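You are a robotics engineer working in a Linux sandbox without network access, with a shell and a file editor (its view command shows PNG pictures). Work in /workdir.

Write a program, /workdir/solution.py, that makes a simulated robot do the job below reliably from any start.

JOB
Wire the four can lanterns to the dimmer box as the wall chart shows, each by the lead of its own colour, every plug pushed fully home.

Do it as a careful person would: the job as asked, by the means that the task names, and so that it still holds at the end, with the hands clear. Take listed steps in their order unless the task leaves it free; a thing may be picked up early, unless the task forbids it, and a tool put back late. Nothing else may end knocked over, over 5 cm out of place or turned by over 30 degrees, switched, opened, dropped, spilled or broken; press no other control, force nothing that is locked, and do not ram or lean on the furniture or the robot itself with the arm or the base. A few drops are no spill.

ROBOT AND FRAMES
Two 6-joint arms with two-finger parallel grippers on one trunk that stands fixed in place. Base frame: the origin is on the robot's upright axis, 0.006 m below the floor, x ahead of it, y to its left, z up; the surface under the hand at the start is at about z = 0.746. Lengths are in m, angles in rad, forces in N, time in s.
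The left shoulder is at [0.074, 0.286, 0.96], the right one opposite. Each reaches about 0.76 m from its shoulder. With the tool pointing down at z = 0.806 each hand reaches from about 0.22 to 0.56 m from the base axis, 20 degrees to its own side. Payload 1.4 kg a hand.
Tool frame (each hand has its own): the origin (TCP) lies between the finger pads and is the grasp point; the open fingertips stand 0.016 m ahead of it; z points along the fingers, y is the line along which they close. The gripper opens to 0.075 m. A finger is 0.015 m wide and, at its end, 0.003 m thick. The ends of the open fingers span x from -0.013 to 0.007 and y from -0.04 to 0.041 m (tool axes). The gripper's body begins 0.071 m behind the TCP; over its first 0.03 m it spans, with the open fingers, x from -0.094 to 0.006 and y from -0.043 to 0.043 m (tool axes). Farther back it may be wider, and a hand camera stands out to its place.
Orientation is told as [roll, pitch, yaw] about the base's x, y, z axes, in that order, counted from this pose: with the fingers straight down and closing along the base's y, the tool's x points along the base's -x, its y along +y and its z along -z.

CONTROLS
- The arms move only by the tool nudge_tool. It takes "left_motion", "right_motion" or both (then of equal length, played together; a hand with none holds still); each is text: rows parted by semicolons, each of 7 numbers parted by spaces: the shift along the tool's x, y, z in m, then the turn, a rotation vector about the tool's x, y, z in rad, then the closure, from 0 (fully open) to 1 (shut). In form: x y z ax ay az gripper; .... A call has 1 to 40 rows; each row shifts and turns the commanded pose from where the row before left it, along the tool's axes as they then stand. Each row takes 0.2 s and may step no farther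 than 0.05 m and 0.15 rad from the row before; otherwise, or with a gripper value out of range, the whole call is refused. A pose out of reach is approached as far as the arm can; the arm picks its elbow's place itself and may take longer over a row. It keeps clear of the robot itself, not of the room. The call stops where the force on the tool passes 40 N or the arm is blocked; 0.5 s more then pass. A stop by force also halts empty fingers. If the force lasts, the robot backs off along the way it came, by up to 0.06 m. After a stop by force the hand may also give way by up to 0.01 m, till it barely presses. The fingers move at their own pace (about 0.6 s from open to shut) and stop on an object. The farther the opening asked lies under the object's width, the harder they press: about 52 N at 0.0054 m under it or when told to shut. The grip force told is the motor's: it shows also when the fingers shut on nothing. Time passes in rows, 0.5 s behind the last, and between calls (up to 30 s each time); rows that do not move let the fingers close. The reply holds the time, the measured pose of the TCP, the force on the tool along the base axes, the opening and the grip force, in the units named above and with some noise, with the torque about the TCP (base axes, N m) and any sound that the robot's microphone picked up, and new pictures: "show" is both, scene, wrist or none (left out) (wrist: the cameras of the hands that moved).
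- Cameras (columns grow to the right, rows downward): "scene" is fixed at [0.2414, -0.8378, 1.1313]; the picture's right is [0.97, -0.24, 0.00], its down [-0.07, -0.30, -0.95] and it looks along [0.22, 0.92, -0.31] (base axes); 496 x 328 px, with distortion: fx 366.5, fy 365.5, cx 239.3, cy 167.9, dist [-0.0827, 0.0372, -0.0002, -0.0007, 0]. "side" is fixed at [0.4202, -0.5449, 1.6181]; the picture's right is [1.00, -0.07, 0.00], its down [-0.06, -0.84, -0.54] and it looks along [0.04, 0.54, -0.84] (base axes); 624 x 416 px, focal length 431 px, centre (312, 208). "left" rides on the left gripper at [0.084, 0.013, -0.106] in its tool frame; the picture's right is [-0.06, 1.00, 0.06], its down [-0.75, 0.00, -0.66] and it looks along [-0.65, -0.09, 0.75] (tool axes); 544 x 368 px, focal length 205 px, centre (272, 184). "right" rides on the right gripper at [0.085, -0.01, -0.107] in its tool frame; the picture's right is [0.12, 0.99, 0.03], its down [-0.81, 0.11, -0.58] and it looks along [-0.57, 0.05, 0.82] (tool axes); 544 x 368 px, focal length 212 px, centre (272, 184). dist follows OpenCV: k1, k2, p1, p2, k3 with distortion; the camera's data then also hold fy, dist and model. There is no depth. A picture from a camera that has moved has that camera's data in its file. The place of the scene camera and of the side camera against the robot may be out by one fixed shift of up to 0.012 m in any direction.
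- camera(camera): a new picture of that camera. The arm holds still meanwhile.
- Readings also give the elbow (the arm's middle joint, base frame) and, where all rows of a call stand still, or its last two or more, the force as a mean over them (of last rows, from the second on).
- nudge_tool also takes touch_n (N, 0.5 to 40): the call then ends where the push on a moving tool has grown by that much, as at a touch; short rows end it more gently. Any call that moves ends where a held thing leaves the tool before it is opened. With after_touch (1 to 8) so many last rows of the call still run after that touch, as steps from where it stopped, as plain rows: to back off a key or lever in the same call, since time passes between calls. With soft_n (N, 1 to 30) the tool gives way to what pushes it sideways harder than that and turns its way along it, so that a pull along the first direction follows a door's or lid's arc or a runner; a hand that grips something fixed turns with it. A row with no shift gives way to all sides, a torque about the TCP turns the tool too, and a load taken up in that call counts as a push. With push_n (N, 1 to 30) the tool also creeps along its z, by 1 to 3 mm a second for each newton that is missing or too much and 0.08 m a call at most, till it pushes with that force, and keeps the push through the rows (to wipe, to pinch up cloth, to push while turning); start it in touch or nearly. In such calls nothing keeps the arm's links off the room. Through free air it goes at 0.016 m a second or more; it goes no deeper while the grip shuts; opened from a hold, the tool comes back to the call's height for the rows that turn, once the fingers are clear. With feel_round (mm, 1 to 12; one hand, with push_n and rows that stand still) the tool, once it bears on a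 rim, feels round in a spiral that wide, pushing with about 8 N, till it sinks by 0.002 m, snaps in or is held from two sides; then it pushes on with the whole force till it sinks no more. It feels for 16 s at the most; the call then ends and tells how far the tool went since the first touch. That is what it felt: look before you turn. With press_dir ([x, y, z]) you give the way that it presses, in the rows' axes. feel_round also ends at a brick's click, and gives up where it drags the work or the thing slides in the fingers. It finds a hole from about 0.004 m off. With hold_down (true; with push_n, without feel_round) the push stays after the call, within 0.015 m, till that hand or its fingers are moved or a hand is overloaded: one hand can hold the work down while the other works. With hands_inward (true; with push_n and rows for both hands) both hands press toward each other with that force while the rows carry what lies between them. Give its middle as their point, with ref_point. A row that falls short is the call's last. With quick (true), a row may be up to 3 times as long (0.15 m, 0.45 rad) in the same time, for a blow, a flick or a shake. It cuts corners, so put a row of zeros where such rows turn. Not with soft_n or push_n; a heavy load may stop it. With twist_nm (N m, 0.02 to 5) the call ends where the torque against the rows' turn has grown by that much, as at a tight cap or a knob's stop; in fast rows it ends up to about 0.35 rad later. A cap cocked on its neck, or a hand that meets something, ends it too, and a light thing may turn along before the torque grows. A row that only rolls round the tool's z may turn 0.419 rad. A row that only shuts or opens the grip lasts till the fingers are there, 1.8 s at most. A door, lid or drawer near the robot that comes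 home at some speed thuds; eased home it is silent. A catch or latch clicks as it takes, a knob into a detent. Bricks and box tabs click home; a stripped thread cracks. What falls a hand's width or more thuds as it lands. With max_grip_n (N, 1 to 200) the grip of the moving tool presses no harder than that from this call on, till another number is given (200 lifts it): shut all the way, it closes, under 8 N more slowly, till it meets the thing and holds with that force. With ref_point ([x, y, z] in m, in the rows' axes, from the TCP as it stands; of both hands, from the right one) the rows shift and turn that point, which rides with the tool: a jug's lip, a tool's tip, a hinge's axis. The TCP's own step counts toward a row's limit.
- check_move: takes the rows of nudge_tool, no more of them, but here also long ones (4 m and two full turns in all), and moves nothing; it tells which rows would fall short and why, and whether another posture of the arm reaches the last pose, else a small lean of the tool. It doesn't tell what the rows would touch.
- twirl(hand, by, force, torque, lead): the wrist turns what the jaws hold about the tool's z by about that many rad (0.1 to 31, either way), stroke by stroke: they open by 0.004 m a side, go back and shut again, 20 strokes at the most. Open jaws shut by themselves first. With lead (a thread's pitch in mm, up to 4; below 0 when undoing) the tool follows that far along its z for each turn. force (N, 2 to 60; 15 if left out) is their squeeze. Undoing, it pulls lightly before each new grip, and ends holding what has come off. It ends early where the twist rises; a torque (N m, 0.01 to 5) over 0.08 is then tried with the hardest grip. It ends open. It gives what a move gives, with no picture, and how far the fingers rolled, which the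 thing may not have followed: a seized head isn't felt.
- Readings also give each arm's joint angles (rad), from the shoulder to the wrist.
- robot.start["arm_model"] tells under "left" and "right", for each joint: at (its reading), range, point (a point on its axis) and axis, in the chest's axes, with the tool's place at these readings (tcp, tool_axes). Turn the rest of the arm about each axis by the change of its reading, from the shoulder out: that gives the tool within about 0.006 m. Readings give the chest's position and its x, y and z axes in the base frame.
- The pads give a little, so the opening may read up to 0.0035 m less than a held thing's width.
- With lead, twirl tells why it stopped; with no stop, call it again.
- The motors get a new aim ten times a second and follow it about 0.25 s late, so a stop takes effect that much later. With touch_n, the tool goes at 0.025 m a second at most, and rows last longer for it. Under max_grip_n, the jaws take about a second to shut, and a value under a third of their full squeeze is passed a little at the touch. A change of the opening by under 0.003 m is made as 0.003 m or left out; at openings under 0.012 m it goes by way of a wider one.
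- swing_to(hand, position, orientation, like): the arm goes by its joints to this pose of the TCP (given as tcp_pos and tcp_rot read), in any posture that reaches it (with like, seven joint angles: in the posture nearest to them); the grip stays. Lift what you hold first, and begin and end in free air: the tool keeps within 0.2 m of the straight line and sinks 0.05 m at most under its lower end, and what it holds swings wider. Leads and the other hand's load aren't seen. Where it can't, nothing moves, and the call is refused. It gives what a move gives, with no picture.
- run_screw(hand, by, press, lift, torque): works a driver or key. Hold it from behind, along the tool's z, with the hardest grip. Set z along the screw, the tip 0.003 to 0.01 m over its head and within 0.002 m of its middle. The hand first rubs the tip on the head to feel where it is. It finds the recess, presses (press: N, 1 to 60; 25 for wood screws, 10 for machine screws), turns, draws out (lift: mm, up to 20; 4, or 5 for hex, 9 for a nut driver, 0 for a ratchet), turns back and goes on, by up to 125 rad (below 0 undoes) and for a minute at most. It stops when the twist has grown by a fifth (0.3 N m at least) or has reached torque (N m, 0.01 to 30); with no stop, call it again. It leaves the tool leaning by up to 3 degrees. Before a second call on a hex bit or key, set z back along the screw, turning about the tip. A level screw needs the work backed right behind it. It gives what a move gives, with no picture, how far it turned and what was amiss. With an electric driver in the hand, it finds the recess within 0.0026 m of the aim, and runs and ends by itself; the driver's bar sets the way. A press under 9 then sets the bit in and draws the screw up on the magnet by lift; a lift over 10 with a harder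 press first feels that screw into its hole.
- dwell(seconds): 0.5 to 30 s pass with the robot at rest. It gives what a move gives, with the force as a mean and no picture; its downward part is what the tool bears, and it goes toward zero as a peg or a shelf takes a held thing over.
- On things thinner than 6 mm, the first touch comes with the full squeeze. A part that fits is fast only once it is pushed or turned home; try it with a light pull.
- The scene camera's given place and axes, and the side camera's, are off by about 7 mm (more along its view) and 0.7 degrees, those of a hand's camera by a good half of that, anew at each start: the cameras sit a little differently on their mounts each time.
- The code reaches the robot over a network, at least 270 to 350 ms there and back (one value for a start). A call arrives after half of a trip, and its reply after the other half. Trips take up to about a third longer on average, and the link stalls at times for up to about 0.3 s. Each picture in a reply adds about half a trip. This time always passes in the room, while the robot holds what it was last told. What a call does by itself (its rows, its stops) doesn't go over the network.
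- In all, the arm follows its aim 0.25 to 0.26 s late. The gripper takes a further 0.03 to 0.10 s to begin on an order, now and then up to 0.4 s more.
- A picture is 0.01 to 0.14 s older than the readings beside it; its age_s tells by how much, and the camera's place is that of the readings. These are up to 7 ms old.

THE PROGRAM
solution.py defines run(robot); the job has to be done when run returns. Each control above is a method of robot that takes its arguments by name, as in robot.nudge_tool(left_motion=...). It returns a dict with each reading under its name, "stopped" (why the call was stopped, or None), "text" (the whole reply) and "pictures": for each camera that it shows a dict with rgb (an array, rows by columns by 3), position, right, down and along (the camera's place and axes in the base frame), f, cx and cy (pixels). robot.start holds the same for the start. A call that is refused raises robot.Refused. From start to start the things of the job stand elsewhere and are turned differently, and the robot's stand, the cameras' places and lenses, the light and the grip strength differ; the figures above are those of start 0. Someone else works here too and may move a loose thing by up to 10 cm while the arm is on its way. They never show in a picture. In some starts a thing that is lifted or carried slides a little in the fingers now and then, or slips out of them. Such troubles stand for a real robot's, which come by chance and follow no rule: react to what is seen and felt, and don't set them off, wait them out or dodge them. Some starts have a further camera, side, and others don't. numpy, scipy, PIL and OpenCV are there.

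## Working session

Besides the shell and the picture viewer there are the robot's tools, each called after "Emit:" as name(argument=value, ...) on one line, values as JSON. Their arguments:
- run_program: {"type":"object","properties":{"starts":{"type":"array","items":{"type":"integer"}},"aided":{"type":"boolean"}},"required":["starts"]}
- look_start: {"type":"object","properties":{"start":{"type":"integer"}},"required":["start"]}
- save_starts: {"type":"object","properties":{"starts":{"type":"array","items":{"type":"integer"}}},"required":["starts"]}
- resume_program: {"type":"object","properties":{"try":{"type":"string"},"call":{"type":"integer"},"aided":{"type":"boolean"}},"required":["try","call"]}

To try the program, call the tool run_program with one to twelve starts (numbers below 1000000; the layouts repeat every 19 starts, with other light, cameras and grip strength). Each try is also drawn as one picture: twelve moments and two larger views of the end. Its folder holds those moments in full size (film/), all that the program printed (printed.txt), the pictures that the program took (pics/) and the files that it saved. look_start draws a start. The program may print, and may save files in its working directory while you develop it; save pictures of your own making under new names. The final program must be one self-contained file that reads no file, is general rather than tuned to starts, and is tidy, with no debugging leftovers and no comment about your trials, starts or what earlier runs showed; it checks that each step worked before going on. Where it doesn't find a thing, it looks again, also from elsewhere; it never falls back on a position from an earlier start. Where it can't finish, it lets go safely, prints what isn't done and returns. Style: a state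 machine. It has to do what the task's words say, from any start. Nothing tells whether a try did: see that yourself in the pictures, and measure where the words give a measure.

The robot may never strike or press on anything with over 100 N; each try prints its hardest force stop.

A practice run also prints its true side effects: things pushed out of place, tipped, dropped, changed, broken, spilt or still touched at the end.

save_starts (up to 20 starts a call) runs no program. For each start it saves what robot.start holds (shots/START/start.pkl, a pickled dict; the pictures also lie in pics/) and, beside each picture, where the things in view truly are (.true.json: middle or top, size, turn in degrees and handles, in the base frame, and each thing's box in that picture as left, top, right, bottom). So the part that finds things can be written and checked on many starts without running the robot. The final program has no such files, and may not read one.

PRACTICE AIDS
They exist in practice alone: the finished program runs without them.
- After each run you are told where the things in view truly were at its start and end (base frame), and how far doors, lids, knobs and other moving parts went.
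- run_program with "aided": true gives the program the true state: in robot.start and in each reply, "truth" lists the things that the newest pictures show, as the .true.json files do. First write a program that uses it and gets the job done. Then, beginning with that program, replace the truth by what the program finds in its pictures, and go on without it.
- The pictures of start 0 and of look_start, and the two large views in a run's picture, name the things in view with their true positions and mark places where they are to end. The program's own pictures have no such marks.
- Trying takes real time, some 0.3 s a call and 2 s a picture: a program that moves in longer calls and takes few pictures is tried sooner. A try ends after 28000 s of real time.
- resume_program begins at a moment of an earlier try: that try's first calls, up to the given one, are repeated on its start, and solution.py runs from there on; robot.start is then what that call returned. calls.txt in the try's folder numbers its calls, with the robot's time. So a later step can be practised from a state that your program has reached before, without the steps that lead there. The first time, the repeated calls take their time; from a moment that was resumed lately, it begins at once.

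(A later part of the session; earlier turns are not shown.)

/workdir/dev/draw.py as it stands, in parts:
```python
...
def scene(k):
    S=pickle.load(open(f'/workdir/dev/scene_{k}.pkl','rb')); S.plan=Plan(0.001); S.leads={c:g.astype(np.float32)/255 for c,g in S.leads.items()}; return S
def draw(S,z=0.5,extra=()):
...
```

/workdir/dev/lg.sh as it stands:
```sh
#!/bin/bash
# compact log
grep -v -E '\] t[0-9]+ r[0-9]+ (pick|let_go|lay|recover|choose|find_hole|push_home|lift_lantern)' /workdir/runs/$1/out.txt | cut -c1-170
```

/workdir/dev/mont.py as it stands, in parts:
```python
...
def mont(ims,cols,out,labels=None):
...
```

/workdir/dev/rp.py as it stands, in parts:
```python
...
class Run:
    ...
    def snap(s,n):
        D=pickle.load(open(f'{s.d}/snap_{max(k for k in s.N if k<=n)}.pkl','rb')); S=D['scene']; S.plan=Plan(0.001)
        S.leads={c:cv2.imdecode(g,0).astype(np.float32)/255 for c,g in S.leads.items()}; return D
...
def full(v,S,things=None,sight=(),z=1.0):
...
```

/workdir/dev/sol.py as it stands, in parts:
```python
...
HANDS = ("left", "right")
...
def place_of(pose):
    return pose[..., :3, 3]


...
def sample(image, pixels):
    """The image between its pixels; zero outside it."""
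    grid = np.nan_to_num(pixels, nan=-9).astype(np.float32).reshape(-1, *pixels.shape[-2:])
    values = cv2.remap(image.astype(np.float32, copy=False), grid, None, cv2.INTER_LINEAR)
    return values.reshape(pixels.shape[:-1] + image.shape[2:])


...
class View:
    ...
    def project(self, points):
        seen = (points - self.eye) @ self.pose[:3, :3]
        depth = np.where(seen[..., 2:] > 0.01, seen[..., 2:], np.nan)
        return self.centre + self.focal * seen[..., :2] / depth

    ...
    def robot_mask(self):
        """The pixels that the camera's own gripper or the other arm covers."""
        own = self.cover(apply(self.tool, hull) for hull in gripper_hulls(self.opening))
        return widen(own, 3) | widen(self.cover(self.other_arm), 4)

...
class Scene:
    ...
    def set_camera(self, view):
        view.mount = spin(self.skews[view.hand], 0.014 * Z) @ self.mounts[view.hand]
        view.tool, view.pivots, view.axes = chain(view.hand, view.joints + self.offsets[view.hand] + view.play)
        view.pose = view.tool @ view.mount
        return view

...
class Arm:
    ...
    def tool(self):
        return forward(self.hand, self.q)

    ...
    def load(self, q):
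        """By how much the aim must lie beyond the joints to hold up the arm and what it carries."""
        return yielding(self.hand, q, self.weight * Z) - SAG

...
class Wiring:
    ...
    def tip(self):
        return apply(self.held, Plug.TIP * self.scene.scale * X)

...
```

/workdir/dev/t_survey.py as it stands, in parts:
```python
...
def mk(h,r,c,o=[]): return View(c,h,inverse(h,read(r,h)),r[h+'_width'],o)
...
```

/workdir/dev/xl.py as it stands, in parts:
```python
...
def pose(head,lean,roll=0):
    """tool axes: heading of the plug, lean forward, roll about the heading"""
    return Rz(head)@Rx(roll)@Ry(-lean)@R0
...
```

Emit:
run_program(starts=[3,11,13,14], aided=true)

```text
start 3: the program ran to its end; ended at 560 s after 210 calls; force stops 0; side effects: none; picture: runs/034_start3/film.png
truly, at the start (base frame, m): green lead middle [0.206, -0.007, 0.738]; green plug middle [0.319, 0.179, 0.742], turned -64.0 degrees; green plug middle [0.202, -0.216, 0.742], turned -108.0 degrees; red lead middle [0.326, -0.125, 0.738]; red plug middle [0.318, 0.08, 0.742], turned -58.0 degrees; red plug middle [0.226, -0.309, 0.742], turned -90.0 degrees; blue lead middle [0.357, -0.004, 0.738]; blue plug middle [0.344, 0.222, 0.742], turned -136.0 degrees; blue plug middle [0.335, -0.232, 0.742], turned 4.0 degrees; yellow lead middle [0.36, -0.12, 0.738]; yellow plug middle [0.381, 0.108, 0.742], turned 159.0 degrees; yellow plug middle [0.333, -0.347, 0.742], turned -16.0 degrees; green can lantern middle [0.455, -0.264, 0.816], turned -67.0 degrees; yellow can lantern middle [0.499, 0.02, 0.816], turned -92.0 degrees; blue can lantern middle [0.42, -0.467, 0.816], turned -151.0 degrees; red can lantern middle [0.491, 0.195, 0.816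], turned -113.0 degrees
truly, at the end (base frame, m): green lead middle [0.206, -0.007, 0.738]; green plug middle [0.319, 0.179, 0.742], turned -64.0 degrees; green plug middle [0.202, -0.216, 0.742], turned -108.0 degrees; red lead middle [0.326, -0.125, 0.738]; red plug middle [0.318, 0.08, 0.742], turned -58.0 degrees; red plug middle [0.226, -0.309, 0.742], turned -90.0 degrees; blue lead middle [0.357, -0.004, 0.738]; blue plug middle [0.344, 0.222, 0.742], turned -136.0 degrees; blue plug middle [0.335, -0.232, 0.742], turned 4.0 degrees; yellow lead middle [0.36, -0.12, 0.738]; yellow plug middle [0.381, 0.108, 0.742], turned 159.0 degrees; yellow plug middle [0.333, -0.347, 0.742], turned -16.0 degrees; blue can lantern middle [0.42, -0.467, 0.816], turned -151.0 degrees; green can lantern middle [0.455, -0.264, 0.816], turned -67.0 degrees; red can lantern middle [0.491, 0.195, 0.816], turned -113.0 degrees; dimmer box middle [0.549, -0.129, 0.773], turned -87.0 degrees
seated 0 errands 0 setbacks 4

start 11: the program ran to its end; ended at 1412 s after 572 calls; force stops 0; side effects: none; picture: runs/034_start11/film.png
truly, at the start (base frame, m): green lead middle [0.288, 0.159, 0.748]; green plug middle [0.405, 0.346, 0.751], turned -137.0 degrees; green plug middle [0.22, -0.054, 0.751], turned -100.0 degrees; red lead middle [0.313, -0.053, 0.748]; red plug middle [0.359, 0.172, 0.751], turned -40.0 degrees; red plug middle [0.268, -0.279, 0.751], turned -55.0 degrees; blue lead middle [0.398, 0.051, 0.748]; blue plug middle [0.448, 0.271, 0.751], turned -100.0 degrees; blue plug middle [0.388, -0.155, 0.751], turned -102.0 degrees; yellow lead middle [0.43, -0.126, 0.748]; yellow plug middle [0.435, 0.104, 0.751], turned -112.0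 degrees; yellow plug middle [0.425, -0.356, 0.751], turned -105.0 degrees; green can lantern middle [0.503, -0.148, 0.83], turned -99.0 degrees; dimmer box middle [0.517, 0.018, 0.784], turned -96.0 degrees; blue can lantern middle [0.501, -0.279, 0.83], turned -46.0 degrees; red can lantern middle [0.504, 0.323, 0.83], turned -117.0 degrees
truly, at the end (base frame, m): green lead middle [0.264, 0.061, 0.755]; green plug middle [0.461, 0.079, 0.784], turned -38.0 degrees; green plug middle [0.209, -0.089, 0.751], turned -179.0 degrees; red lead middle [0.335, -0.131, 0.748]; red plug middle [0.312, 0.067, 0.751], turned -26.0 degrees; red plug middle [0.21, -0.247, 0.751], turned 142.0 degrees; blue lead middle [0.391, -0.168, 0.766]; blue plug middle [0.453, 0.005, 0.784], turned -34.0 degrees; blue plug middle [0.46, -0.317, 0.784], turned -179.0 degrees; yellow lead middle [0.415, -0.056, 0.758]; yellow plug middle [0.427, 0.089, 0.751], turned 8.0 degrees; yellow plug middle [0.449, -0.032, 0.784], turned 145.0 degrees; red can lantern middle [0.504, 0.323, 0.83], turned -117.0 degrees; blue can lantern middle [0.501, -0.278, 0.83], turned -46.0 degrees; yellow can lantern middle [0.575, 0.218, 0.83], turned -101.0 degrees; green can lantern middle [0.503, -0.148, 0.83], turned -99.0 degrees
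seated 4 errands 22 setbacks 3

start 13: the program ran to its end; ended at 1034 s after 406 calls; force stops 0; side effects: none; picture: runs/034_start13/film.png
truly, at the start (base frame, m): green lead middle [0.335, 0.11, 0.746]; green plug middle [0.367, 0.317, 0.748], turned -12.0 degrees; green plug middle [0.31, -0.085, 0.748], turned -101.0 degrees; red lead middle [0.379, -0.015, 0.745]; red plug middle [0.309, 0.186, 0.748], turned -33.0 degrees; red plug middle [0.328, -0.226, 0.748], turned -99.0 degrees; blue lead middle [0.396, -0.034, 0.746]; blue plug middle [0.405, 0.187, 0.748], turned -143.0 degrees; blue plug middle [0.433, -0.246, 0.748], turned -51.0 degrees; yellow lead middle [0.399, -0.136, 0.744]; yellow plug middle [0.436, 0.092, 0.748], turned -142.0 degrees; yellow plug middle [0.362, -0.363, 0.748], turned -105.0 degrees; green can lantern middle [0.51, -0.187, 0.829], turned -116.0 degrees; blue can lantern middle [0.528, -0.387, 0.829], turned -121.0 degrees; yellow can lantern middle [0.556, 0.116, 0.829], turned -89.0 degrees; red can lantern middle [0.51, 0.295, 0.829], turned -33.0 degrees
truly, at the end (base frame, m): green lead middle [0.433, -0.037, 0.756]; green plug middle [0.589, 0.017, 0.782], turned 68.0 degrees; green plug middle [0.469, -0.161, 0.781], turned 107.0 degrees; red lead middle [0.422, -0.012, 0.764]; red plug middle [0.437, 0.128, 0.781], turned 50.0 degrees; red plug middle [0.576, -0.019, 0.782], turned 109.0 degrees; blue lead middle [0.407, -0.19, 0.752]; blue plug middle [0.391, 0.007, 0.751], turned -24.0 degrees; blue plug middle [0.479, -0.358, 0.782], turned 144.0 degrees; yellow lead middle [0.436, -0.024, 0.763]; yellow plug middle [0.499, 0.115, 0.782], turned 46.0 degrees; yellow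 plug middle [0.55, -0.09, 0.782], turned 35.0 degrees; blue can lantern middle [0.527, -0.387, 0.829], turned -121.0 degrees; red can lantern middle [0.46, 0.181, 0.829], turned -24.0 degrees; green can lantern middle [0.519, -0.19, 0.829], turned -121.0 degrees; yellow can lantern middle [0.556, 0.116, 0.829], turned -89.0 degrees
seated 7 errands 12 setbacks 4

start 14: the program ran to its end; ended at 916 s after 367 calls; force stops 0; side effects: none; picture: runs/034_start14/film.png
truly, at the start (base frame, m): green lead middle [0.239, -0.019, 0.744]; green plug middle [0.257, 0.198, 0.748], turned -139.0 degrees; green plug middle [0.288, -0.228, 0.748], turned -46.0 degrees; red lead middle [0.377, -0.225, 0.744]; red plug middle [0.423, -0.001, 0.748], turned -98.0 degrees; red plug middle [0.311, -0.441, 0.748], turned -74.0 degrees; blue lead middle [0.371, -0.035, 0.744]; blue plug middle [0.321, 0.174, 0.748], turned -101.0 degrees; blue plug middle [0.34, -0.247, 0.748], turned -136.0 degrees; yellow lead middle [0.407, -0.13, 0.744]; yellow plug middle [0.419, 0.1, 0.748], turned -77.0 degrees; yellow plug middle [0.396, -0.36, 0.748], turned 108.0 degrees; green can lantern middle [0.552, -0.281, 0.828], turned -120.0 degrees; red can lantern middle [0.474, 0.215, 0.828], turned -74.0 degrees; dimmer box middle [0.543, -0.083, 0.781], turned -48.0 degrees; blue can lantern middle [0.539, -0.405, 0.828], turned -105.0 degrees
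truly, at the end (base frame, m): green lead middle [0.37, -0.192, 0.758]; green plug middle [0.458, -0.082, 0.781], turned 9.0 degrees; green plug middle [0.501, -0.254, 0.781], turned 134.0 degrees; red lead middle [0.403, 0.012, 0.763]; red plug middle [0.419, 0.2, 0.782], turned -119.0 degrees; red plug middle [0.482, -0.11, 0.781], turned 149.0 degrees; blue lead middle [0.426, -0.221, 0.763]; blue plug middle [0.508, -0.139, 0.781], turned 128.0 degrees; blue plug middle [0.484, -0.39, 0.781], turned 122.0 degrees; yellow lead middle [0.434, -0.047, 0.756]; yellow plug middle [0.494, 0.107, 0.781], turned 80.0 degrees; yellow plug middle [0.532, -0.167, 0.781], turned 132.0 degrees; blue can lantern middle [0.539, -0.405, 0.828], turned -105.0 degrees; red can lantern middle [0.474, 0.216, 0.828], turned -75.0 degrees; green can lantern middle [0.551, -0.282, 0.828], turned -119.0 degrees; yellow can lantern middle [0.551, 0.099, 0.828], turned -98.0 degrees
seated 8 errands 11 setbacks 1
```

```bash
cd /workdir; dev/lg.sh 034_start3; dev/lg.sh 034_start14 | grep -v -E 'held|line_up|look'
```

```text
[0] t0 r0 survey
[38] t77 r73 read_chart
READ_CHART: the chart could not be read
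[58] t151 r121 survey
    plugs 14 ryygbb of rryyggbb
[88] t214 r177 read_chart
READ_CHART: the chart could not be read
[108] t286 r222 survey
    plugs 14 ryygbb of rryyggbb
[138] t349 r276 read_chart
READ_CHART: the chart could not be read
[158] t421 r323 survey
    plugs 14 ryygbb of rryyggbb
[188] t484 r375 read_chart
READ_CHART: the chart could not be read
[208] t556 r415 finish
Not done: the red lead is not home in the lantern.
Not done: the red lead is not home in the box.
Not done: the yellow lead is not home in the lantern.
Not done: the yellow lead is not home in the box.
Not done: the green lead is not home in the lantern.
Not done: the green lead is not home in the box.
Not done: the blue lead is not home in the lantern.
Not done: the blue lead is not home in the box.
[0] t0 r0 survey
[38] t75 r70 read_chart
The chart shows these outlets: {'red': 2, 'yellow': 4, 'green': 1, 'blue': 3}
 => 44 right green plug [250 199] 80 -> gB cost 0.79 lean 0.78 hd -0 roll 0.0 open 0.032
    shut [49] [0.5] w 0.0114
    carry [52] lag [ 0.8 -0.2 -0.4]
    from [-5.3 -0.3  5.7]
    tip [58] [ 5.8 -0.5 -0.3] 
    twist [4.  4.5] d [ 0.8 -1.2 -0.5] F [-6.6  1.3  4.8]
    tip [59] [ 6.6 -1.7 -0.7] 
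   ! 60 heard: snap
    twist [6.  7.5] d [ 2.9 -0.2 -0.3] F [-6.5  1.6  6.8]
    twist [ 9. 12.] d [ 0.9  1.6 -0.7] F [-12.4   2.3  12.4]
    gaps 4 gB -0.3
 => 75 right yellow plug [414 104] 86 -> yL cost 0.95 lean 0.78 hd -0 roll 0.25 open 0.032
    shut [80] [2.2] w 0.0114
    carry [83] lag [-0.6  0.5 -1.5]
    from [-5.1 -1.1  4.6]
    tip [89] [ 4.3 -1.5 -1. ] 
    twist [4.  4.5] d [ 3.1 -0.6  0.9] F [1.  6.2 1.9]
    tip [90] [ 7.3 -2.1 -0.1] 
   ! 91 heard: snap
    twist [6.  7.5] d [ 3.9 -0.8 -0.9] F [-2.3  6.4  5.1]
    twist [ 9. 12.] d [ 1.3 -0.8 -1.3] F [-5.7  5.   9.8]
    gaps 4 gB -0.6 yL 0.4
 => 106 right blue plug [315 176] 122 -> bB cost 0.98 lean 0.78 hd -0 roll 0.0 open 0.032
    shut [111] [-0.5] w 0.0114
    carry [114] lag [-0.2 -2.6 -0.6]
    from [-7.1 -0.1  6.1]
    tip [120] [ 4.1  0.2 -0.8] 
    twist [4.  4.5] d [-0.  -1.3 -0.1] F [-4.3  2.6  2.1]
    tip [121] [ 4.1 -1.1 -0.9] 
    twist [6.  7.5] d [ 1.4  1.3 -0.6] F [-6.1  3.5  5.5]
    tip [123] [ 5.7 -0.2 -0.6] 
    twist [ 9. 12.] d [ 1.   0.5 -0.6] F [-10.2   3.3  11.1]
    tip [125] [ 6.7 -0.2 -0.6] 
    twist [11. 15.] d [ 1.5  0.1 -0.3] F [-11.7   3.   14.2]
    tip [127] [ 8.1 -0.2 -0.6] 
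   ! 128 heard: snap
    twist [14. 18.] d [ 2.   0.3 -0.5] F [-14.7   3.9  18.2]
    twist [17. 21.] d [ 0.2  0.6 -0.3] F [-18.3   3.7  21.7]
    gaps 4 gB 1.6 yL 0.6 bB 0.1
 => 143 right red plug [ 315 -438] -118 -> rB cost 1.42 lean 0.70 hd -0 roll 0.0 open 0.032
    shut [148] [0.5] w 0.0114
    carry [151] lag [ 0.  -0.5 -0.1]
    from [-6.8  0.2  6. ]
    tip [157] [ 4.9  0.3 -0.1] 
    twist [4.  4.5] d [ 0.8 -0.8 -0.3] F [-7.1  2.2  5. ]
    tip [158] [ 5.7 -0.5 -0.4] 
    twist [6.  7.5] d [ 1.6  0.8 -0.4] F [-8.3  2.9  7.2]
    tip [160] [ 7.4 -0.5  0. ] 
   ! 161 heard: snap
    twist [ 9. 12.] d [ 3.   0.7 -0.4] F [-11.    1.7  12. ]
    twist [11. 15.] d [ 0.5  0.2 -0.8] F [-16.    2.1  17.3]
    update 4 ['green [10.7 -1.4] 3'] []
    gaps 4 gB 1.6 yL 0.5 bB 0.6 rB -0.3
 => 176 right yellow plug [ 398 -274] -89 -> yB cost 0.92 lean 0.70 hd -0 roll 0.0 open 0.032
    shut [181] [0.1] w 0.0114
    carry [184] lag [-0.6  0.5 -1.3]
    update 1 ['green [ 5.2 -3.2] -1'] []
    from [-5.   0.6  5.9]
    tip [190] [ 5.3  1.3 -0.3] 
    twist [4.  4.5] d [ 1.5  0.6 -0.4] F [-5.   2.2  4.1]
    tip [191] [ 6.8  1.9 -0.7] 
    twist [6.  7.5] d [ 2.   0.5 -0.8] F [-7.4  2.3  8.2]
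    tip [193] [ 9.1  0.9 -0.3] 
   ! 194 heard: snap
    twist [ 9. 12.] d [ 2.7  0.2 -0.2] F [-12.3   2.6  11.8]
    twist [11. 15.] d [ 0.1  0.3 -0.6] F [-14.    3.5  16.2]
    gaps 4 gB 2.6 yL 0.3 bB 0.2 rB -0.3 yB -0.6
 => 209 right green plug [ 297 -246] -37 -> ([420.0, -200.0], -45) cost 1.75 lean 0.20 hd -0 roll 0.0 open 0.032
    update 1 [] ['blue']
PICK: something has been moved
    gaps 4 gB 2.3 yL 0.8 bB 0.5 rB -0.2 yB -0.5
 => 224 right blue plug [ 333 -258] -71 -> ([420.0, -320.0], -68) cost 2.09 lean 0.20 hd 180 roll 0.0 open 0.021
    shut [229] [-0.6] w 0.0114
    carry [231] lag [-0.3 -0.6 -0.4]
    gaps 4 gB 0.9 yL 0.8 bB 0.7 rB -0.1 yB -0.4
 => 245 right blue plug [ 422 -322] -67 -> bL cost 0.32 lean 0.78 hd -0 roll 0.0 open 0.032
    shut [250] [0.] w 0.0114
    carry [253] lag [-0.1  2.9 -1.8]
    from [-6.2 -1.4  4.7]
    tip [259] [ 1.8 -0.3 -0.2] 
    twist [4.  4.5] d [ 1.1 -1.2  0.6] F [-0.1  1.1  2.4]
    tip [260] [ 2.8 -1.5  0.4] 
   ! 261 heard: snap
    twist [6.  7.5] d [ 2.  -0.5 -0.5] F [-1.   1.6  4.7]
    twist [ 9. 12.] d [ 1.2 -0.2 -0.5] F [-4.3  1.8  7.8]
    gaps 4 gB -0.4 yL 0.8 bB 0.4 rB -0.2 yB -0.7 bL 0.5
 => 276 right green plug [ 297 -246] -37 -> ([340.0, -320.0], -68) cost 2.02 lean 0.20 hd -0 roll 0.0 open 0.032
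    shut [281] [0.4] w 0.0114
    carry [283] lag [-0.3 -1.8  0.4]
    gaps 4 gB -0.1 yL 0.7 bB 0.5 rB -0.2 yB -0.8 bL 0.8
 => 297 right green plug [ 341 -323] -58 -> gL cost 0.24 lean 0.78 hd -0 roll 0.0 open 0.032
    shut [302] [-0.6] w 0.0114
    carry [305] lag [2.8 0.2 0.8]
    from [-5.1 -0.5  8. ]
    tip [311] [-0.5 -2.9 -1.2] 
    twist [4.  4.5] d [ 0.9 -0.4  0.2] F [-1.   3.4  1.5]
    tip [312] [ 0.4 -3.3 -1. ] 
    twist [6.  7.5] d [ 1.  -0.1 -0.3] F [-2.5  4.1  4.6]
    tip [314] [ 1.4 -1.4 -1.2] 
    twist [ 9. 12.] d [ 1.6 -0.6 -0.4] F [-5.8  3.   9. ]
    tip [316] [ 3.1 -1.3 -1.3] 
   ! 317 heard: snap
    twist [11. 15.] d [ 1.7 -0.4 -0.5] F [-7.3  2.6 11.3]
    twist [14. 18.] d [ 1.  -0.3 -0.2] F [-10.    2.7  14.9]
    update 4 ['green [-5.7  2.1] 1', 'blue [-2.2  4.2] 5'] []
    gaps 4 gB -0.3 yL 0.4 bB 0.3 rB 0.0 yB -0.6 bL 0.8 gL 0.7
 => 332 right red plug [419   5] 81 -> rL cost 3.76 lean 0.86 hd -0 roll 0.0 open 0.021
    shut [337] [1.5] w 0.0118
    carry [340] lag [-2.   0.8 -3.7]
    from [-5.3 -0.9  5.8]
    tip [346] [2.  0.  0.3] 
    twist [4.  4.5] d [ 2.1 -0.5  0.5] F [2.  6.2 2. ]
    tip [347] [ 4.1 -0.5  0.8] 
    twist [6.  7.5] d [ 1.6 -0.7 -0.9] F [-1.4  6.4  5.1]
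    tip [349] [ 4.2 -0.   0.3] 
   ! 350 heard: snap
    twist [ 9. 12.] d [ 3.  -0.2 -1.3] F [-3.1  5.8  9.4]
    twist [11. 15.] d [ 0.3 -0.5 -1.6] F [-6.   5.1 12.4]
    gaps 4 gB -0.0 yL 0.8 bB 0.6 rB 0.1 yB -0.5 bL 1.1 gL 0.3 rL 0.5
[365] t913 r1288 finish
All four lanterns are wired.
```

View /workdir/runs/034_start14/film.png

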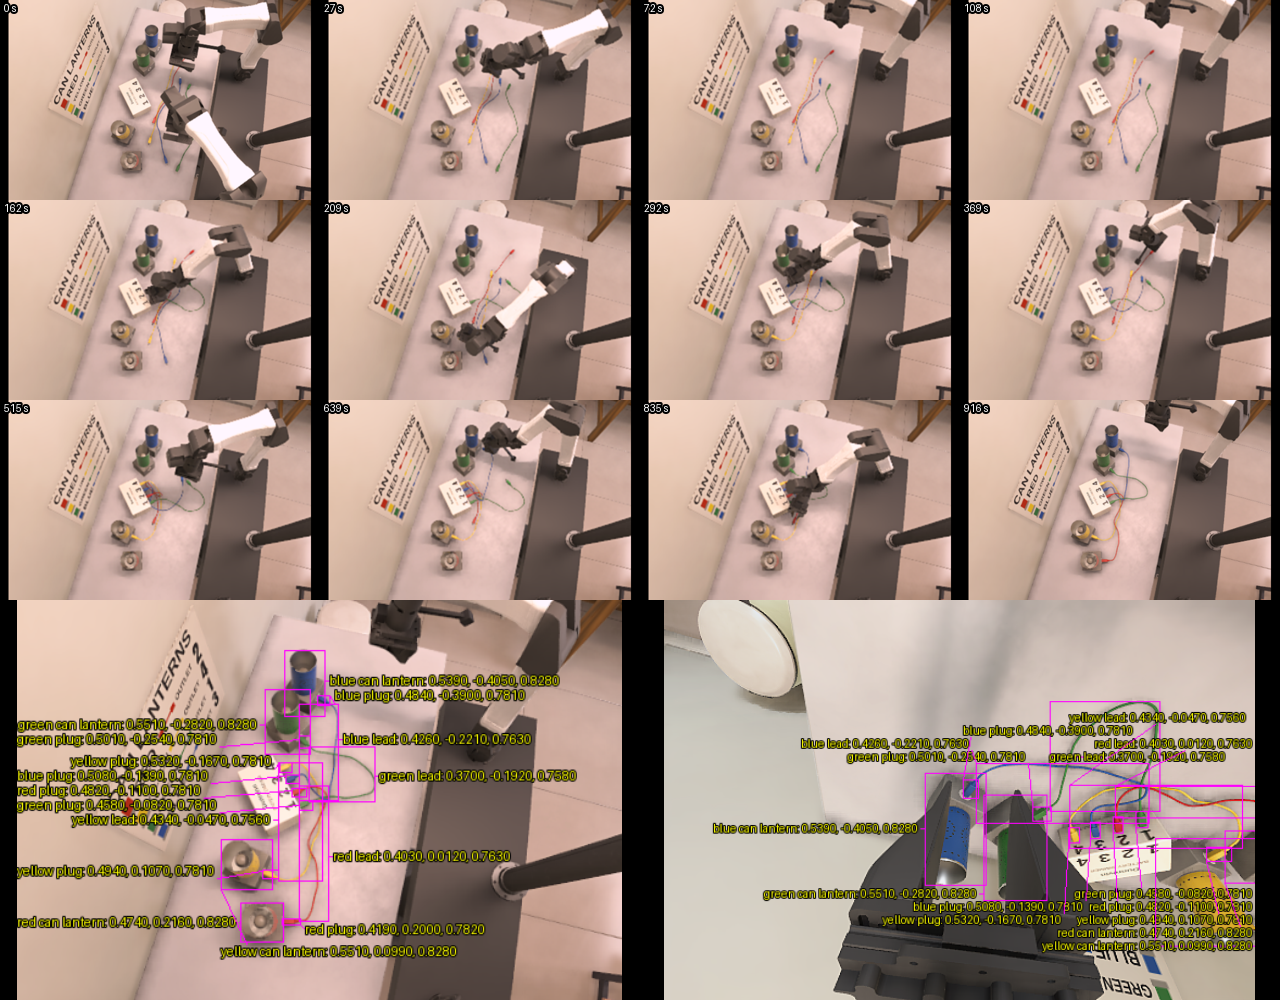

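```bash
cd /workdir && cat > dev/lg.sh <<'EOF'
#!/bin/bash
# compact log
for r in "$@"; do for d in /workdir/runs/$r; do echo "== $(basename $d)"
grep -v -E '\] t[0-9]+ r[0-9]+ (pick|let_go|lay|recover|choose|find_hole|push_home|lift_lantern|line_up|look|survey|read_chart)|^    (held|twist|from|shut)|^    tip.*\] $|^The chart|^Not done' $d/out.txt | python3 -c "
import sys,re
for l in sys.stdin:
    l=l.rstrip()
    if l.startswith('    carry') and max(abs(float(x)) for x in l.split('lag [')[1][:-1].split())<7: continue
    if l.startswith('    gaps') and all(abs(float(x))<2 for x in l.split()[3::2]): continue
    if 'heard: snap' in l: print(' SNAP',end=''); continue
    l=l.replace(' hd -0','').replace(' hd 0','').replace(' roll 0.0 ',' ').replace(' open 0.032','').replace(' lean 0.78','').replace('.0,',',').replace('.0]',']')
    print('\n'+l[:170],end='')
print()"; done; done
EOF
dev/lg.sh 034_start13 034_start11
```

```text
== 034_start13

 => 44 right yellow plug [430  91] 80 -> yL cost 0.68 SNAP
 => 75 right blue plug [ 430 -256] -65 -> bL cost 1.07 lean 0.86 open 0.021
    update 1 ['green [-5.9 -1.3] -2'] [] SNAP
    update 4 ['green [10.5  2.7] 6'] []
 => 108 left red plug [ 323 -227] -125 -> rB cost 1.01
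PICK: the left arm does not reach that far
 => 123 left red plug [ 323 -227] -125 -> rB cost 1.49
PICK: the left arm does not reach that far
 => 145 left red plug [ 257 -162] -99 -> rB cost 1.01 SNAP
    update 4 ['green [ 1.4 -2.1] -8'] []
 => 178 left green plug [308 -96] -36 -> gL cost 0.89 lean 0.70 SNAP
 => 211 right green plug [351 253] 81 -> gB cost 0.66 lean 0.86 roll 0.25
    update 1 ['yellow [6.  1.5] 4'] [] SNAP
    update 4 ['yellow [7.2 1.1] 0', 'green [ 1.  -6.9] -6', 'box [-5.7  2.4] 2'] []
 => 244 right red plug [296 198] 98 -> rL cost 0.56 lean 0.86 SNAP
 => 277 right yellow plug [ 374 -285] -108 -> ([340, -200], -90) cost 1.57 lean 0.50 hd 180
 => 298 left yellow plug [ 333 -217] -113 -> yB cost 0.43
    update 1 ['green [ 4.9 -6.8] 4'] []
    tip [313] [  2.    5.7 -20.6] MISS
[313] t802 r1162 back_off SNAP
    update 4 ['green [-5.5 10.2] -5'] []
 => 341 right blue plug [403  66] 82 -> bB cost 2.86 open 0.021
PICK: the blue plug is not held well
    carry [351] lag [24.3 15.5 15.1]
    update 4 ['red [ -50.8 -115. ] 8'] ['red']
 => 383 right blue plug [372  -1] 77 -> bB cost 1.77 open 0.021
PICK: the blue plug is not in the hand
[390] t995 r1451 lower
[404] t1031 r1504 finish
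== 034_start11

 => 44 left yellow lantern [578 248] -34 -> ([563, 233], -10) cost 1.05 lean 0.80 hd 60 open 0.075
 => 66 left green plug [385 359] 67 -> gB cost 0.93 SNAP
 => 105 right blue plug [ 386 -143] -44 -> bL cost 1.10 SNAP
 => 141 right blue plug [358  27] 82 -> bB cost 0.62 SNAP
 => 172 right green plug [210 -68] -73 -> ([260, -80], -90) cost 1.63 lean 0.50 hd 180
   ! 176 right hand out of reach, approached as far as the arm can: row 9 (row 9: the arm would meet the robot's body; short by 0.004 m and 0.0 rad)
PICK: the right arm stopped: it could not go that far
 => 188 left green plug [211 -68] -73 -> ([260, -80], -90) cost 1.77 lean 0.10
   ! 192 left hand out of reach, approached as far as the arm can: row 1 (row 1: the arm would meet the robot's body; short by 0.006 m and 0.017 rad)
PICK: the left arm stopped: it could not go that far
 => 204 right green plug [211 -68] -73 -> ([260, -80], -90) cost 2.12 lean 0.50 hd 180
   ! 208 right hand out of reach, approached as far as the arm can: row 10 (row 10: the arm would meet the robot's body; short by 0.004 m and 0.0 rad)
PICK: the right arm stopped: it could not go that far
 => 220 right red plug [345 183] 80 -> ([300, 80], 90) cost 2.18 lean 0.50
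 => 241 right red plug [303  79] 90 -> ([300, 40], 90) cost 2.09 lean 0.50
 => 262 right red plug [298  43] 90 -> ([300, 40], 90) cost 2.07 lean 0.50
 => 283 left red plug [298  42] 90 -> ([300, 40], 90) cost 2.12 lean 0.50 hd 180
 => 304 right red plug [301  46] 90 -> ([300, 40], 90) cost 2.10 lean 0.50
 => 325 right red plug [ 253 -323] -166 -> ([260, -200], -90) cost 2.58 lean 0.35 hd 180
 => 346 right red plug [ 257 -210] -161 -> ([260, -200], -90) cost 2.40 lean 0.10 hd 180
 => 367 right red plug [ 230 -229] -150 -> ([260, -200], -90) cost 2.47 lean 0.35 hd 180
 => 388 right red plug [295  55] 133 -> ([300, 40], 90) cost 2.65 lean 0.50
 => 409 left red plug [300  40] 125 -> ([300, 40], 90) cost 2.15 lean 0.50 hd 180
 => 430 right red plug [301  52] 118 -> ([300, 40], 90) cost 2.62 lean 0.50
 => 451 left red plug [300  39] 122 -> ([300, 40], 90) cost 2.65 lean 0.50 hd 180
 => 472 right yellow plug [ 429 -343] -89 -> ([340, -200], -90) cost 2.72 lean 0.20 open 0.021
 => 493 left yellow plug [ 344 -214] -46 -> yB cost 2.47
    update 1 ['yellow [-7.  0.] 2'] []
    tip [508] [-0.8 -0.2  6.5] MISS
    tip [508] [-0.8 -0.2  6.5] MISS
[508] t1252 r1372 back_off
    tip [518] [ -4.3   5.3 -11.8] MISS
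    tip [518] [ -4.3   5.3 -11.8] MISS
[518] t1278 r1431 back_off
    update 1 ['green [-5.8  3.2] -1'] [] SNAP
 => 549 right red plug [293  74] 134 -> ([300, 80], 90) cost 2.15 lean 0.50
[570] t1409 r1641 finish
```

```bash
cd /workdir/dev && cat mont.py && python3 - <<'EOF'
from rp import *
R=Run('034_start3'); print(sorted(R.M)[:30])
ims=[cv2.imread(R.M[n])[::-1,::-1,::-1] for n in sorted(R.M)[:22] if n in (40,43,46,49,18,33)]
mont(ims,3,'../view/a.png')
EOF
```

```text
import pickle,sys,cv2,numpy as np
def load(i): return pickle.load(open(f'/workdir/shots/{i}/start.pkl','rb'))
def mont(ims,cols,out,labels=None):
    h=max(i.shape[0] for i in ims); w=max(i.shape[1] for i in ims)
    rows=(len(ims)+cols-1)//cols
    M=np.zeros((rows*h,cols*w,3),np.uint8)
    for k,i in enumerate(ims):
        if i.ndim==2: i=np.dstack([i]*3)
        i=np.ascontiguousarray(i).copy()
        if labels: cv2.putText(i,str(labels[k]),(4,16),0,0.55,(255,0,255),2)
        M[k//cols*h:k//cols*h+i.shape[0],k%cols*w:k%cols*w+i.shape[1]]=i
    cv2.imwrite(out,M[...,::-1])
if __name__=='__main__':
    S=[load(i) for i in range(19)]
    for c in ['scene','side','left','right']:
        mont([s['pictures'][c]['rgb'] for s in S[:9]],3,f'view/{c}_a.png',list(range(9)))
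        mont([s['pictures'][c]['rgb'] for s in S[9:]],3,f'view/{c}_b.png',list(range(9,19)))
[3, 7, 10, 12, 14, 16, 18, 20, 22, 25, 27, 29, 31, 33, 35, 37, 40, 43, 46, 49, 52, 55, 60, 62, 64, 66, 68, 70, 72, 75]
```

View /workdir/view/a.png

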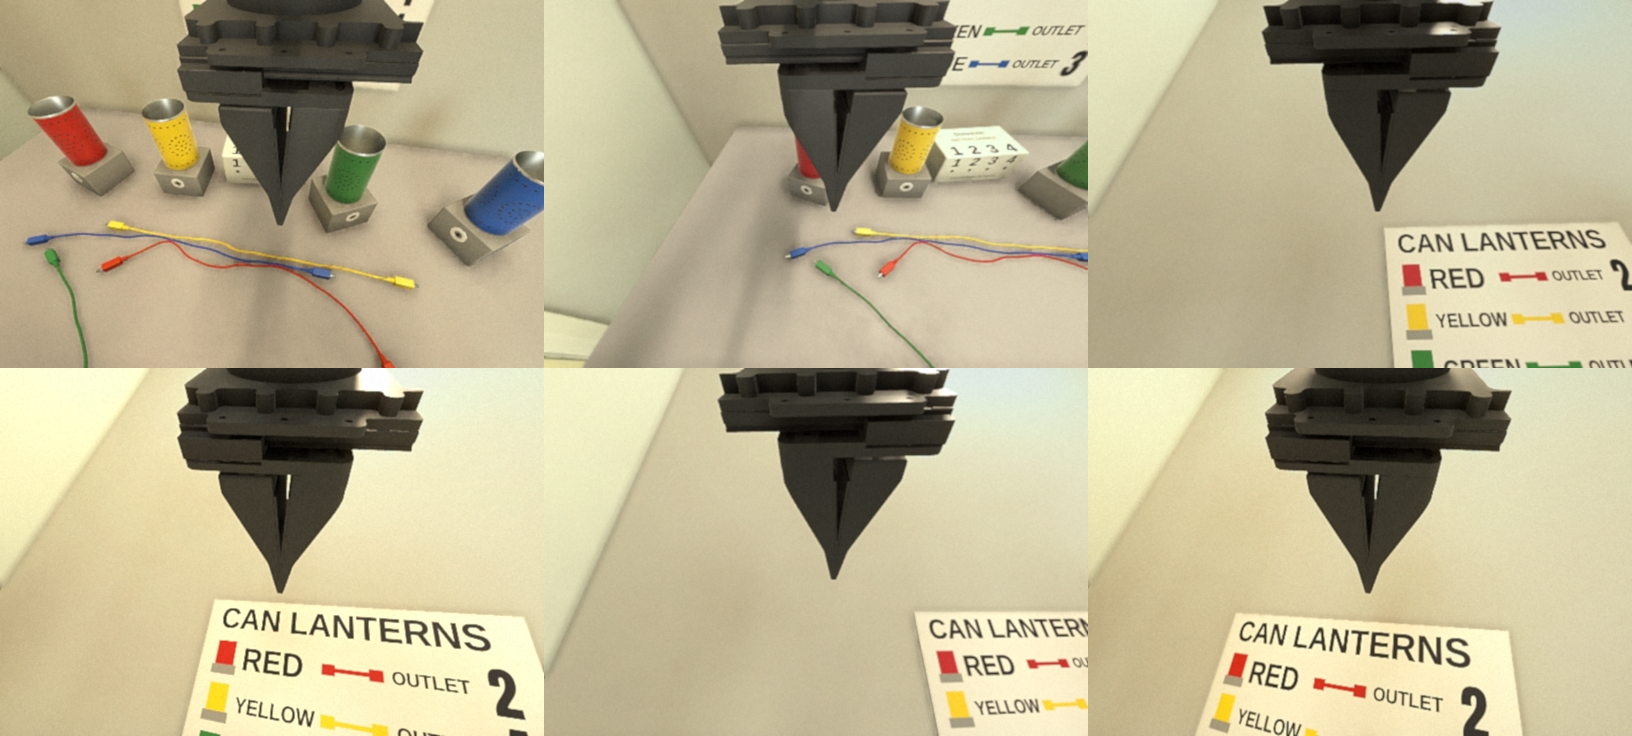

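```bash
cd /workdir/dev && cat ds.py t_chart2.py; python3 - <<'EOF'
from sol import *
import pickle,json,glob
from t_survey import read,mk
np.set_printoptions(precision=2,suppress=True,linewidth=200)
names=set()
for f in glob.glob('../shots/*/pics/*.true.json'):
    J=json.load(open(f)); J=J['things'] if isinstance(J,dict) else J
    names|={t['name'] for t in J}
print(names)
A=[]
for k in range(57):
    st=pickle.load(open(f'../shots/{k}/start.pkl','rb'))
    for h in HANDS:
        v=mk(h,st,st['pictures'][h]); a=v.mount[:3,2]; A.append((np.arctan2(-a[0],a[2]),np.arcsin(a[1]),np.arctan(184/v.focal),*place_of(v.mount)))
A=np.array(A); print(A.min(0),A.mean(0),A.max(0),A.std(0))
EOF
```

```text
"""survey dataset"""
import pickle,glob,numpy as np,os,json
def folder(k): return glob.glob(f'/workdir/runs/02[23]_start{190+k}')[0]
def views(k):
    L=pickle.load(open(folder(k)+'/log.pkl','rb'))
    return [(e[0],e[2],e[3]['pictures'][e[0]]) for e in L if e[1]=='look'],L[-1][2]
def truth(k):
    f=f'/workdir/dev/truth_{k}.json'
    if os.path.exists(f): return json.load(open(f))
    L=pickle.load(open(folder(k)+'/log.pkl','rb')); T={}
    for e in L:
        if e[1]=='look':
            for t in e[3]['truth']:
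                if 'plug' in t['name']:
                    P=T.setdefault(t['name'],[])
                    if all(np.linalg.norm(np.subtract(t['centre'],p['centre']))>.03 for p in P): P.append(t)
                else: T.setdefault(t['name'],t)
    for c in ('red','yellow','green','blue'):
        for t in T[c+' plug']:
            p=np.array(t['centre']); q=min([np.array(x) for x in T[c+' lead']['corners']],key=lambda q:abs(np.linalg.norm(q-p)-.021))
            t['head']=float(np.arctan2(*(p-q)[[1,0]]))
    json.dump(T,open(f,'w')); return T
from t_survey import *
from mont import mont
ims=[]
for k in (0,5,10,13,15,18):
    S,V=load(k)
    for i in (8,9,7):
        up, across = np.mgrid[0.74 + 0.55:0.74 + 0.08:-0.002, 0.5:-0.5:-0.002]
        ims.append(np.clip(sample(V[i].image,V[i].project(np.stack([np.full(up.shape, 0.76), across, up], -1))),0,255).astype(np.uint8))
mont(ims,3,'/workdir/view/a.png')
{'red plug', 'blue lead', 'yellow lead', 'red lead', 'green can lantern', 'green plug', 'blue plug', 'red can lantern', 'dimmer box', 'yellow plug', 'yellow can lantern', 'blue can lantern', 'green lead'}
[ 0.56 -0.12  0.64  0.08 -0.02 -0.11] [ 0.66 -0.    0.7   0.08 -0.   -0.11] [ 0.75  0.13  0.76  0.09  0.01 -0.1 ] [0.05 0.07 0.03 0.   0.01 0.  ]
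```

```bash
cd /workdir/dev && python3 - <<'EOF'
from t_survey import *
from draw import scene
from mont import mont
ims=[]
for k in range(19):
    S0,V=load(k,use=range(20)); S=scene(k)
    up, across = np.mgrid[S.table + 0.6:S.table + 0.05:-0.003, 0.5:-0.5:-0.003]
    tot=0;w=1e-6
    for v in V:
        S.set_camera(v); px=v.project(np.stack([np.full(up.shape, 0.76), across, up], -1)); m=sample(~v.robot_mask(),px)[...,None]*np.exp(30*v.pose[2,2]+(v.hand=='right')*8)
        tot=tot+sample(v.image,px)*m; w=w+m
    im=np.ascontiguousarray(np.clip(tot/w,0,255).astype(np.uint8))
    for z in (0.1,0.2,0.3,0.4,0.5): cv2.line(im,(0,int((0.6-z)/.003)),(12,int((0.6-z)/.003)),(255,0,0))
    ims.append(im)
    if k==0: print([(v.hand[0],place_of(v.tool).round(2).tolist(),round(float(np.arccos(-v.tool[2,2])),2)) for v in V if v.hand=='right'])
mont(ims,4,'/workdir/view/a.png',list(range(19)))
EOF
```

```text
[('r', [0.29, -0.16, 0.98], 0.05), ('r', [0.33, -0.38, 1.0], 0.14), ('r', [0.46, -0.35, 1.04], 0.35), ('r', [0.45, -0.12, 1.04], 0.39), ('r', [0.42, -0.14, 1.0], 0.88), ('r', [0.35, -0.12, 0.9], 0.64), ('r', [0.35, -0.16, 0.9], 0.52), ('r', [0.34, -0.45, 0.92], 0.46), ('r', [0.45, -0.43, 1.02], 0.41)]
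```

View /workdir/view/a.png

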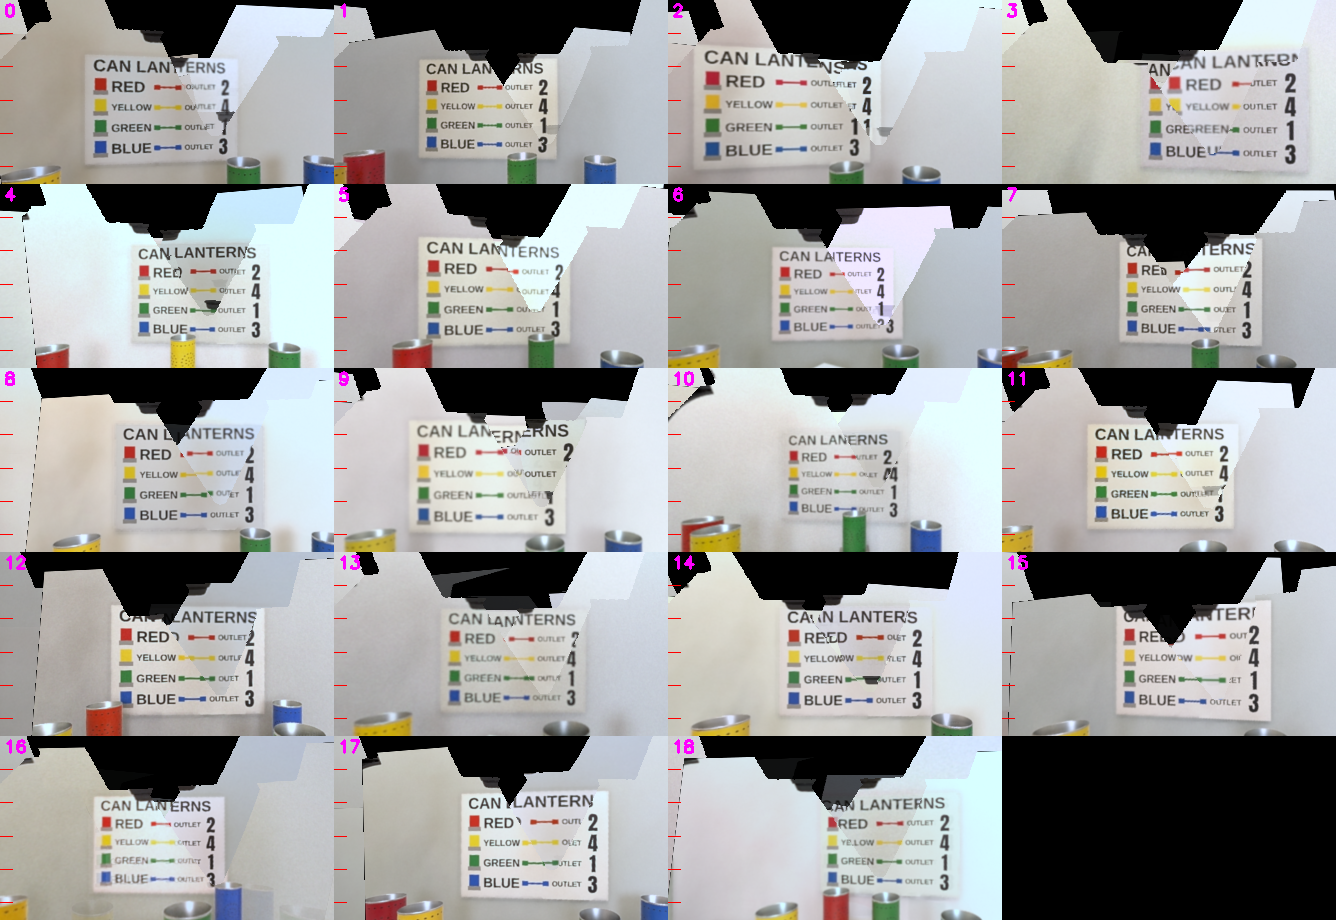

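```bash
cd /workdir/dev && cat > maps.py <<'EOF'
"""maps.py run n1 n2 ... : lead maps of snapshots"""
from rp import *
from draw import draw
import sys
ims=[];L=[]
for a in sys.argv[1:]:
    if 'start' in a: R=Run(a); continue
    ims.append(draw(R.snap(int(a))['scene'])[40:]); L.append(R.d.split('start')[-1]+':'+a)
mont(ims,3,'/workdir/view/a.png',L)
EOF
python3 maps.py 034_start11 220 325 346 367 388 493 034_start13 298 341 383
```

```text
(no output)
```

View /workdir/view/a.png

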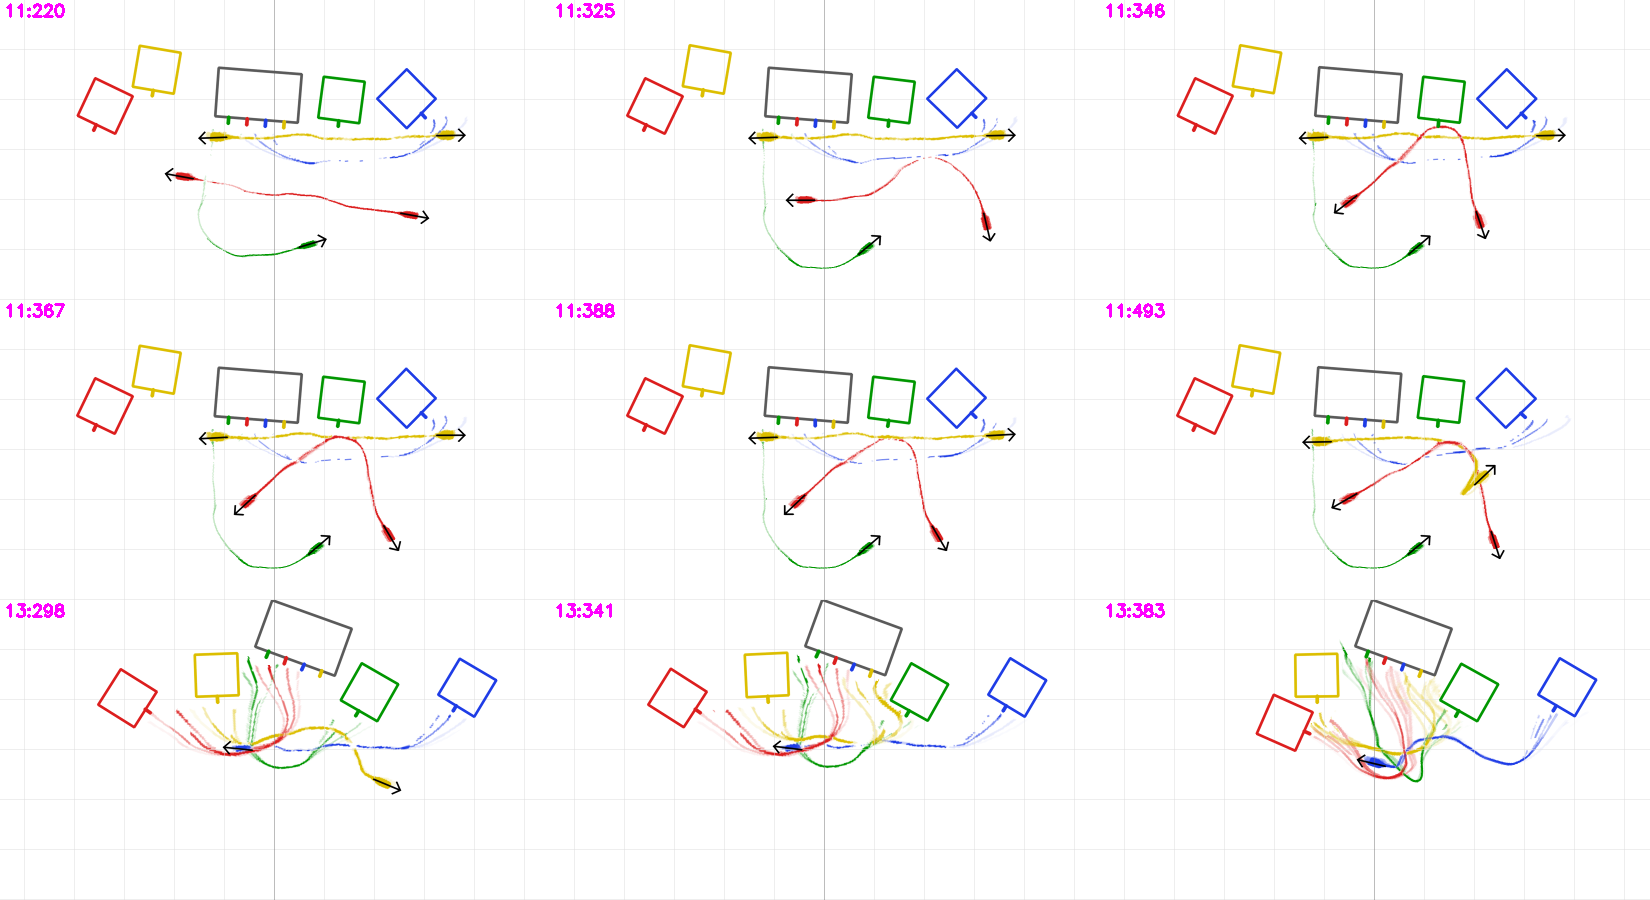

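```bash
cd /workdir/dev
python3 - <<'EOF'
from rp import *
import re
O=pickle.load(open(glob.glob('../runs/03[12]_start11/chk.pkl')[0],'rb')) if glob.glob('../runs/03[12]_start11/chk.pkl') else None
print(glob.glob('../runs/*/chk.pkl'), O and len(O))
if O:
    bad=np.array(["robot's body" in o[3] for o in O]); print(bad.sum())
    print([o[3] for o in O if "robot's body" in o[3]][0][:600])
    for part in range(6):
        m=np.array([o[2][part][:,0].min() for o in O]); print(part,'min ok',np.sort(m[~bad])[:6]*1000)
    rows=[]
    for o,b in zip(O,bad):
        P=np.vstack(o[2][:-1]); p=P[P[:,0].argmin()]; part=np.argmin([h[:,0].min() for h in o[2][:-1]]); rows.append((*p,part,b))
    rows=np.array(rows); im=np.full((400,1000,3),255,np.uint8)
    for x,y,z,part,b in rows: cv2.putText(im,str(int(part)),(int(500-y*800),int((0.195-x)*3600)),0,.45,(255,0,0) if b else (0,150,0),1)
    for x in (.1,.12,.14,.16,.18): cv2.putText(im,str(x),(0,int((0.195-x)*3600)),0,.45,(0,0,0),1)
    for y in np.arange(-5,6)/10: cv2.putText(im,str(y),(int(500-y*800)-8,395),0,.45,(0,0,0),1)
    mont([im],1,'../view/a.png')
EOF
grep -E "^(176|192) " ../runs/034_start11/calls.txt | cut -c1-300
```

```text
['../runs/032_start11/chk.pkl'] 340
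130
left hand would fall short: row 6 (row 6: the arm would meet the robot's body; short by 0.013 m and 0.035 rad; no clear posture reaches the last pose from here; it does with the tool turned by [-0.175, 0.157, -0.122] rad about the base axes)
0 min ok [129.8 134.1 137.3 144.3 149.1 154.6]
1 min ok [116.4 125.3 137.9 144.6 147.8 147.9]
2 min ok [111.8 119.7 123.8 130.8 132.3 135.4]
3 min ok [115.5 125.6 135.3 136.7 138.2 141.9]
4 min ok [91.  91.2 91.2 91.8 92.8 94.5]
5 min ok [-87.  -68.7 -52.9 -48.3 -42.8 -39.8]
176 449.8 s nudge_tool
192 489.9 s nudge_tool
```

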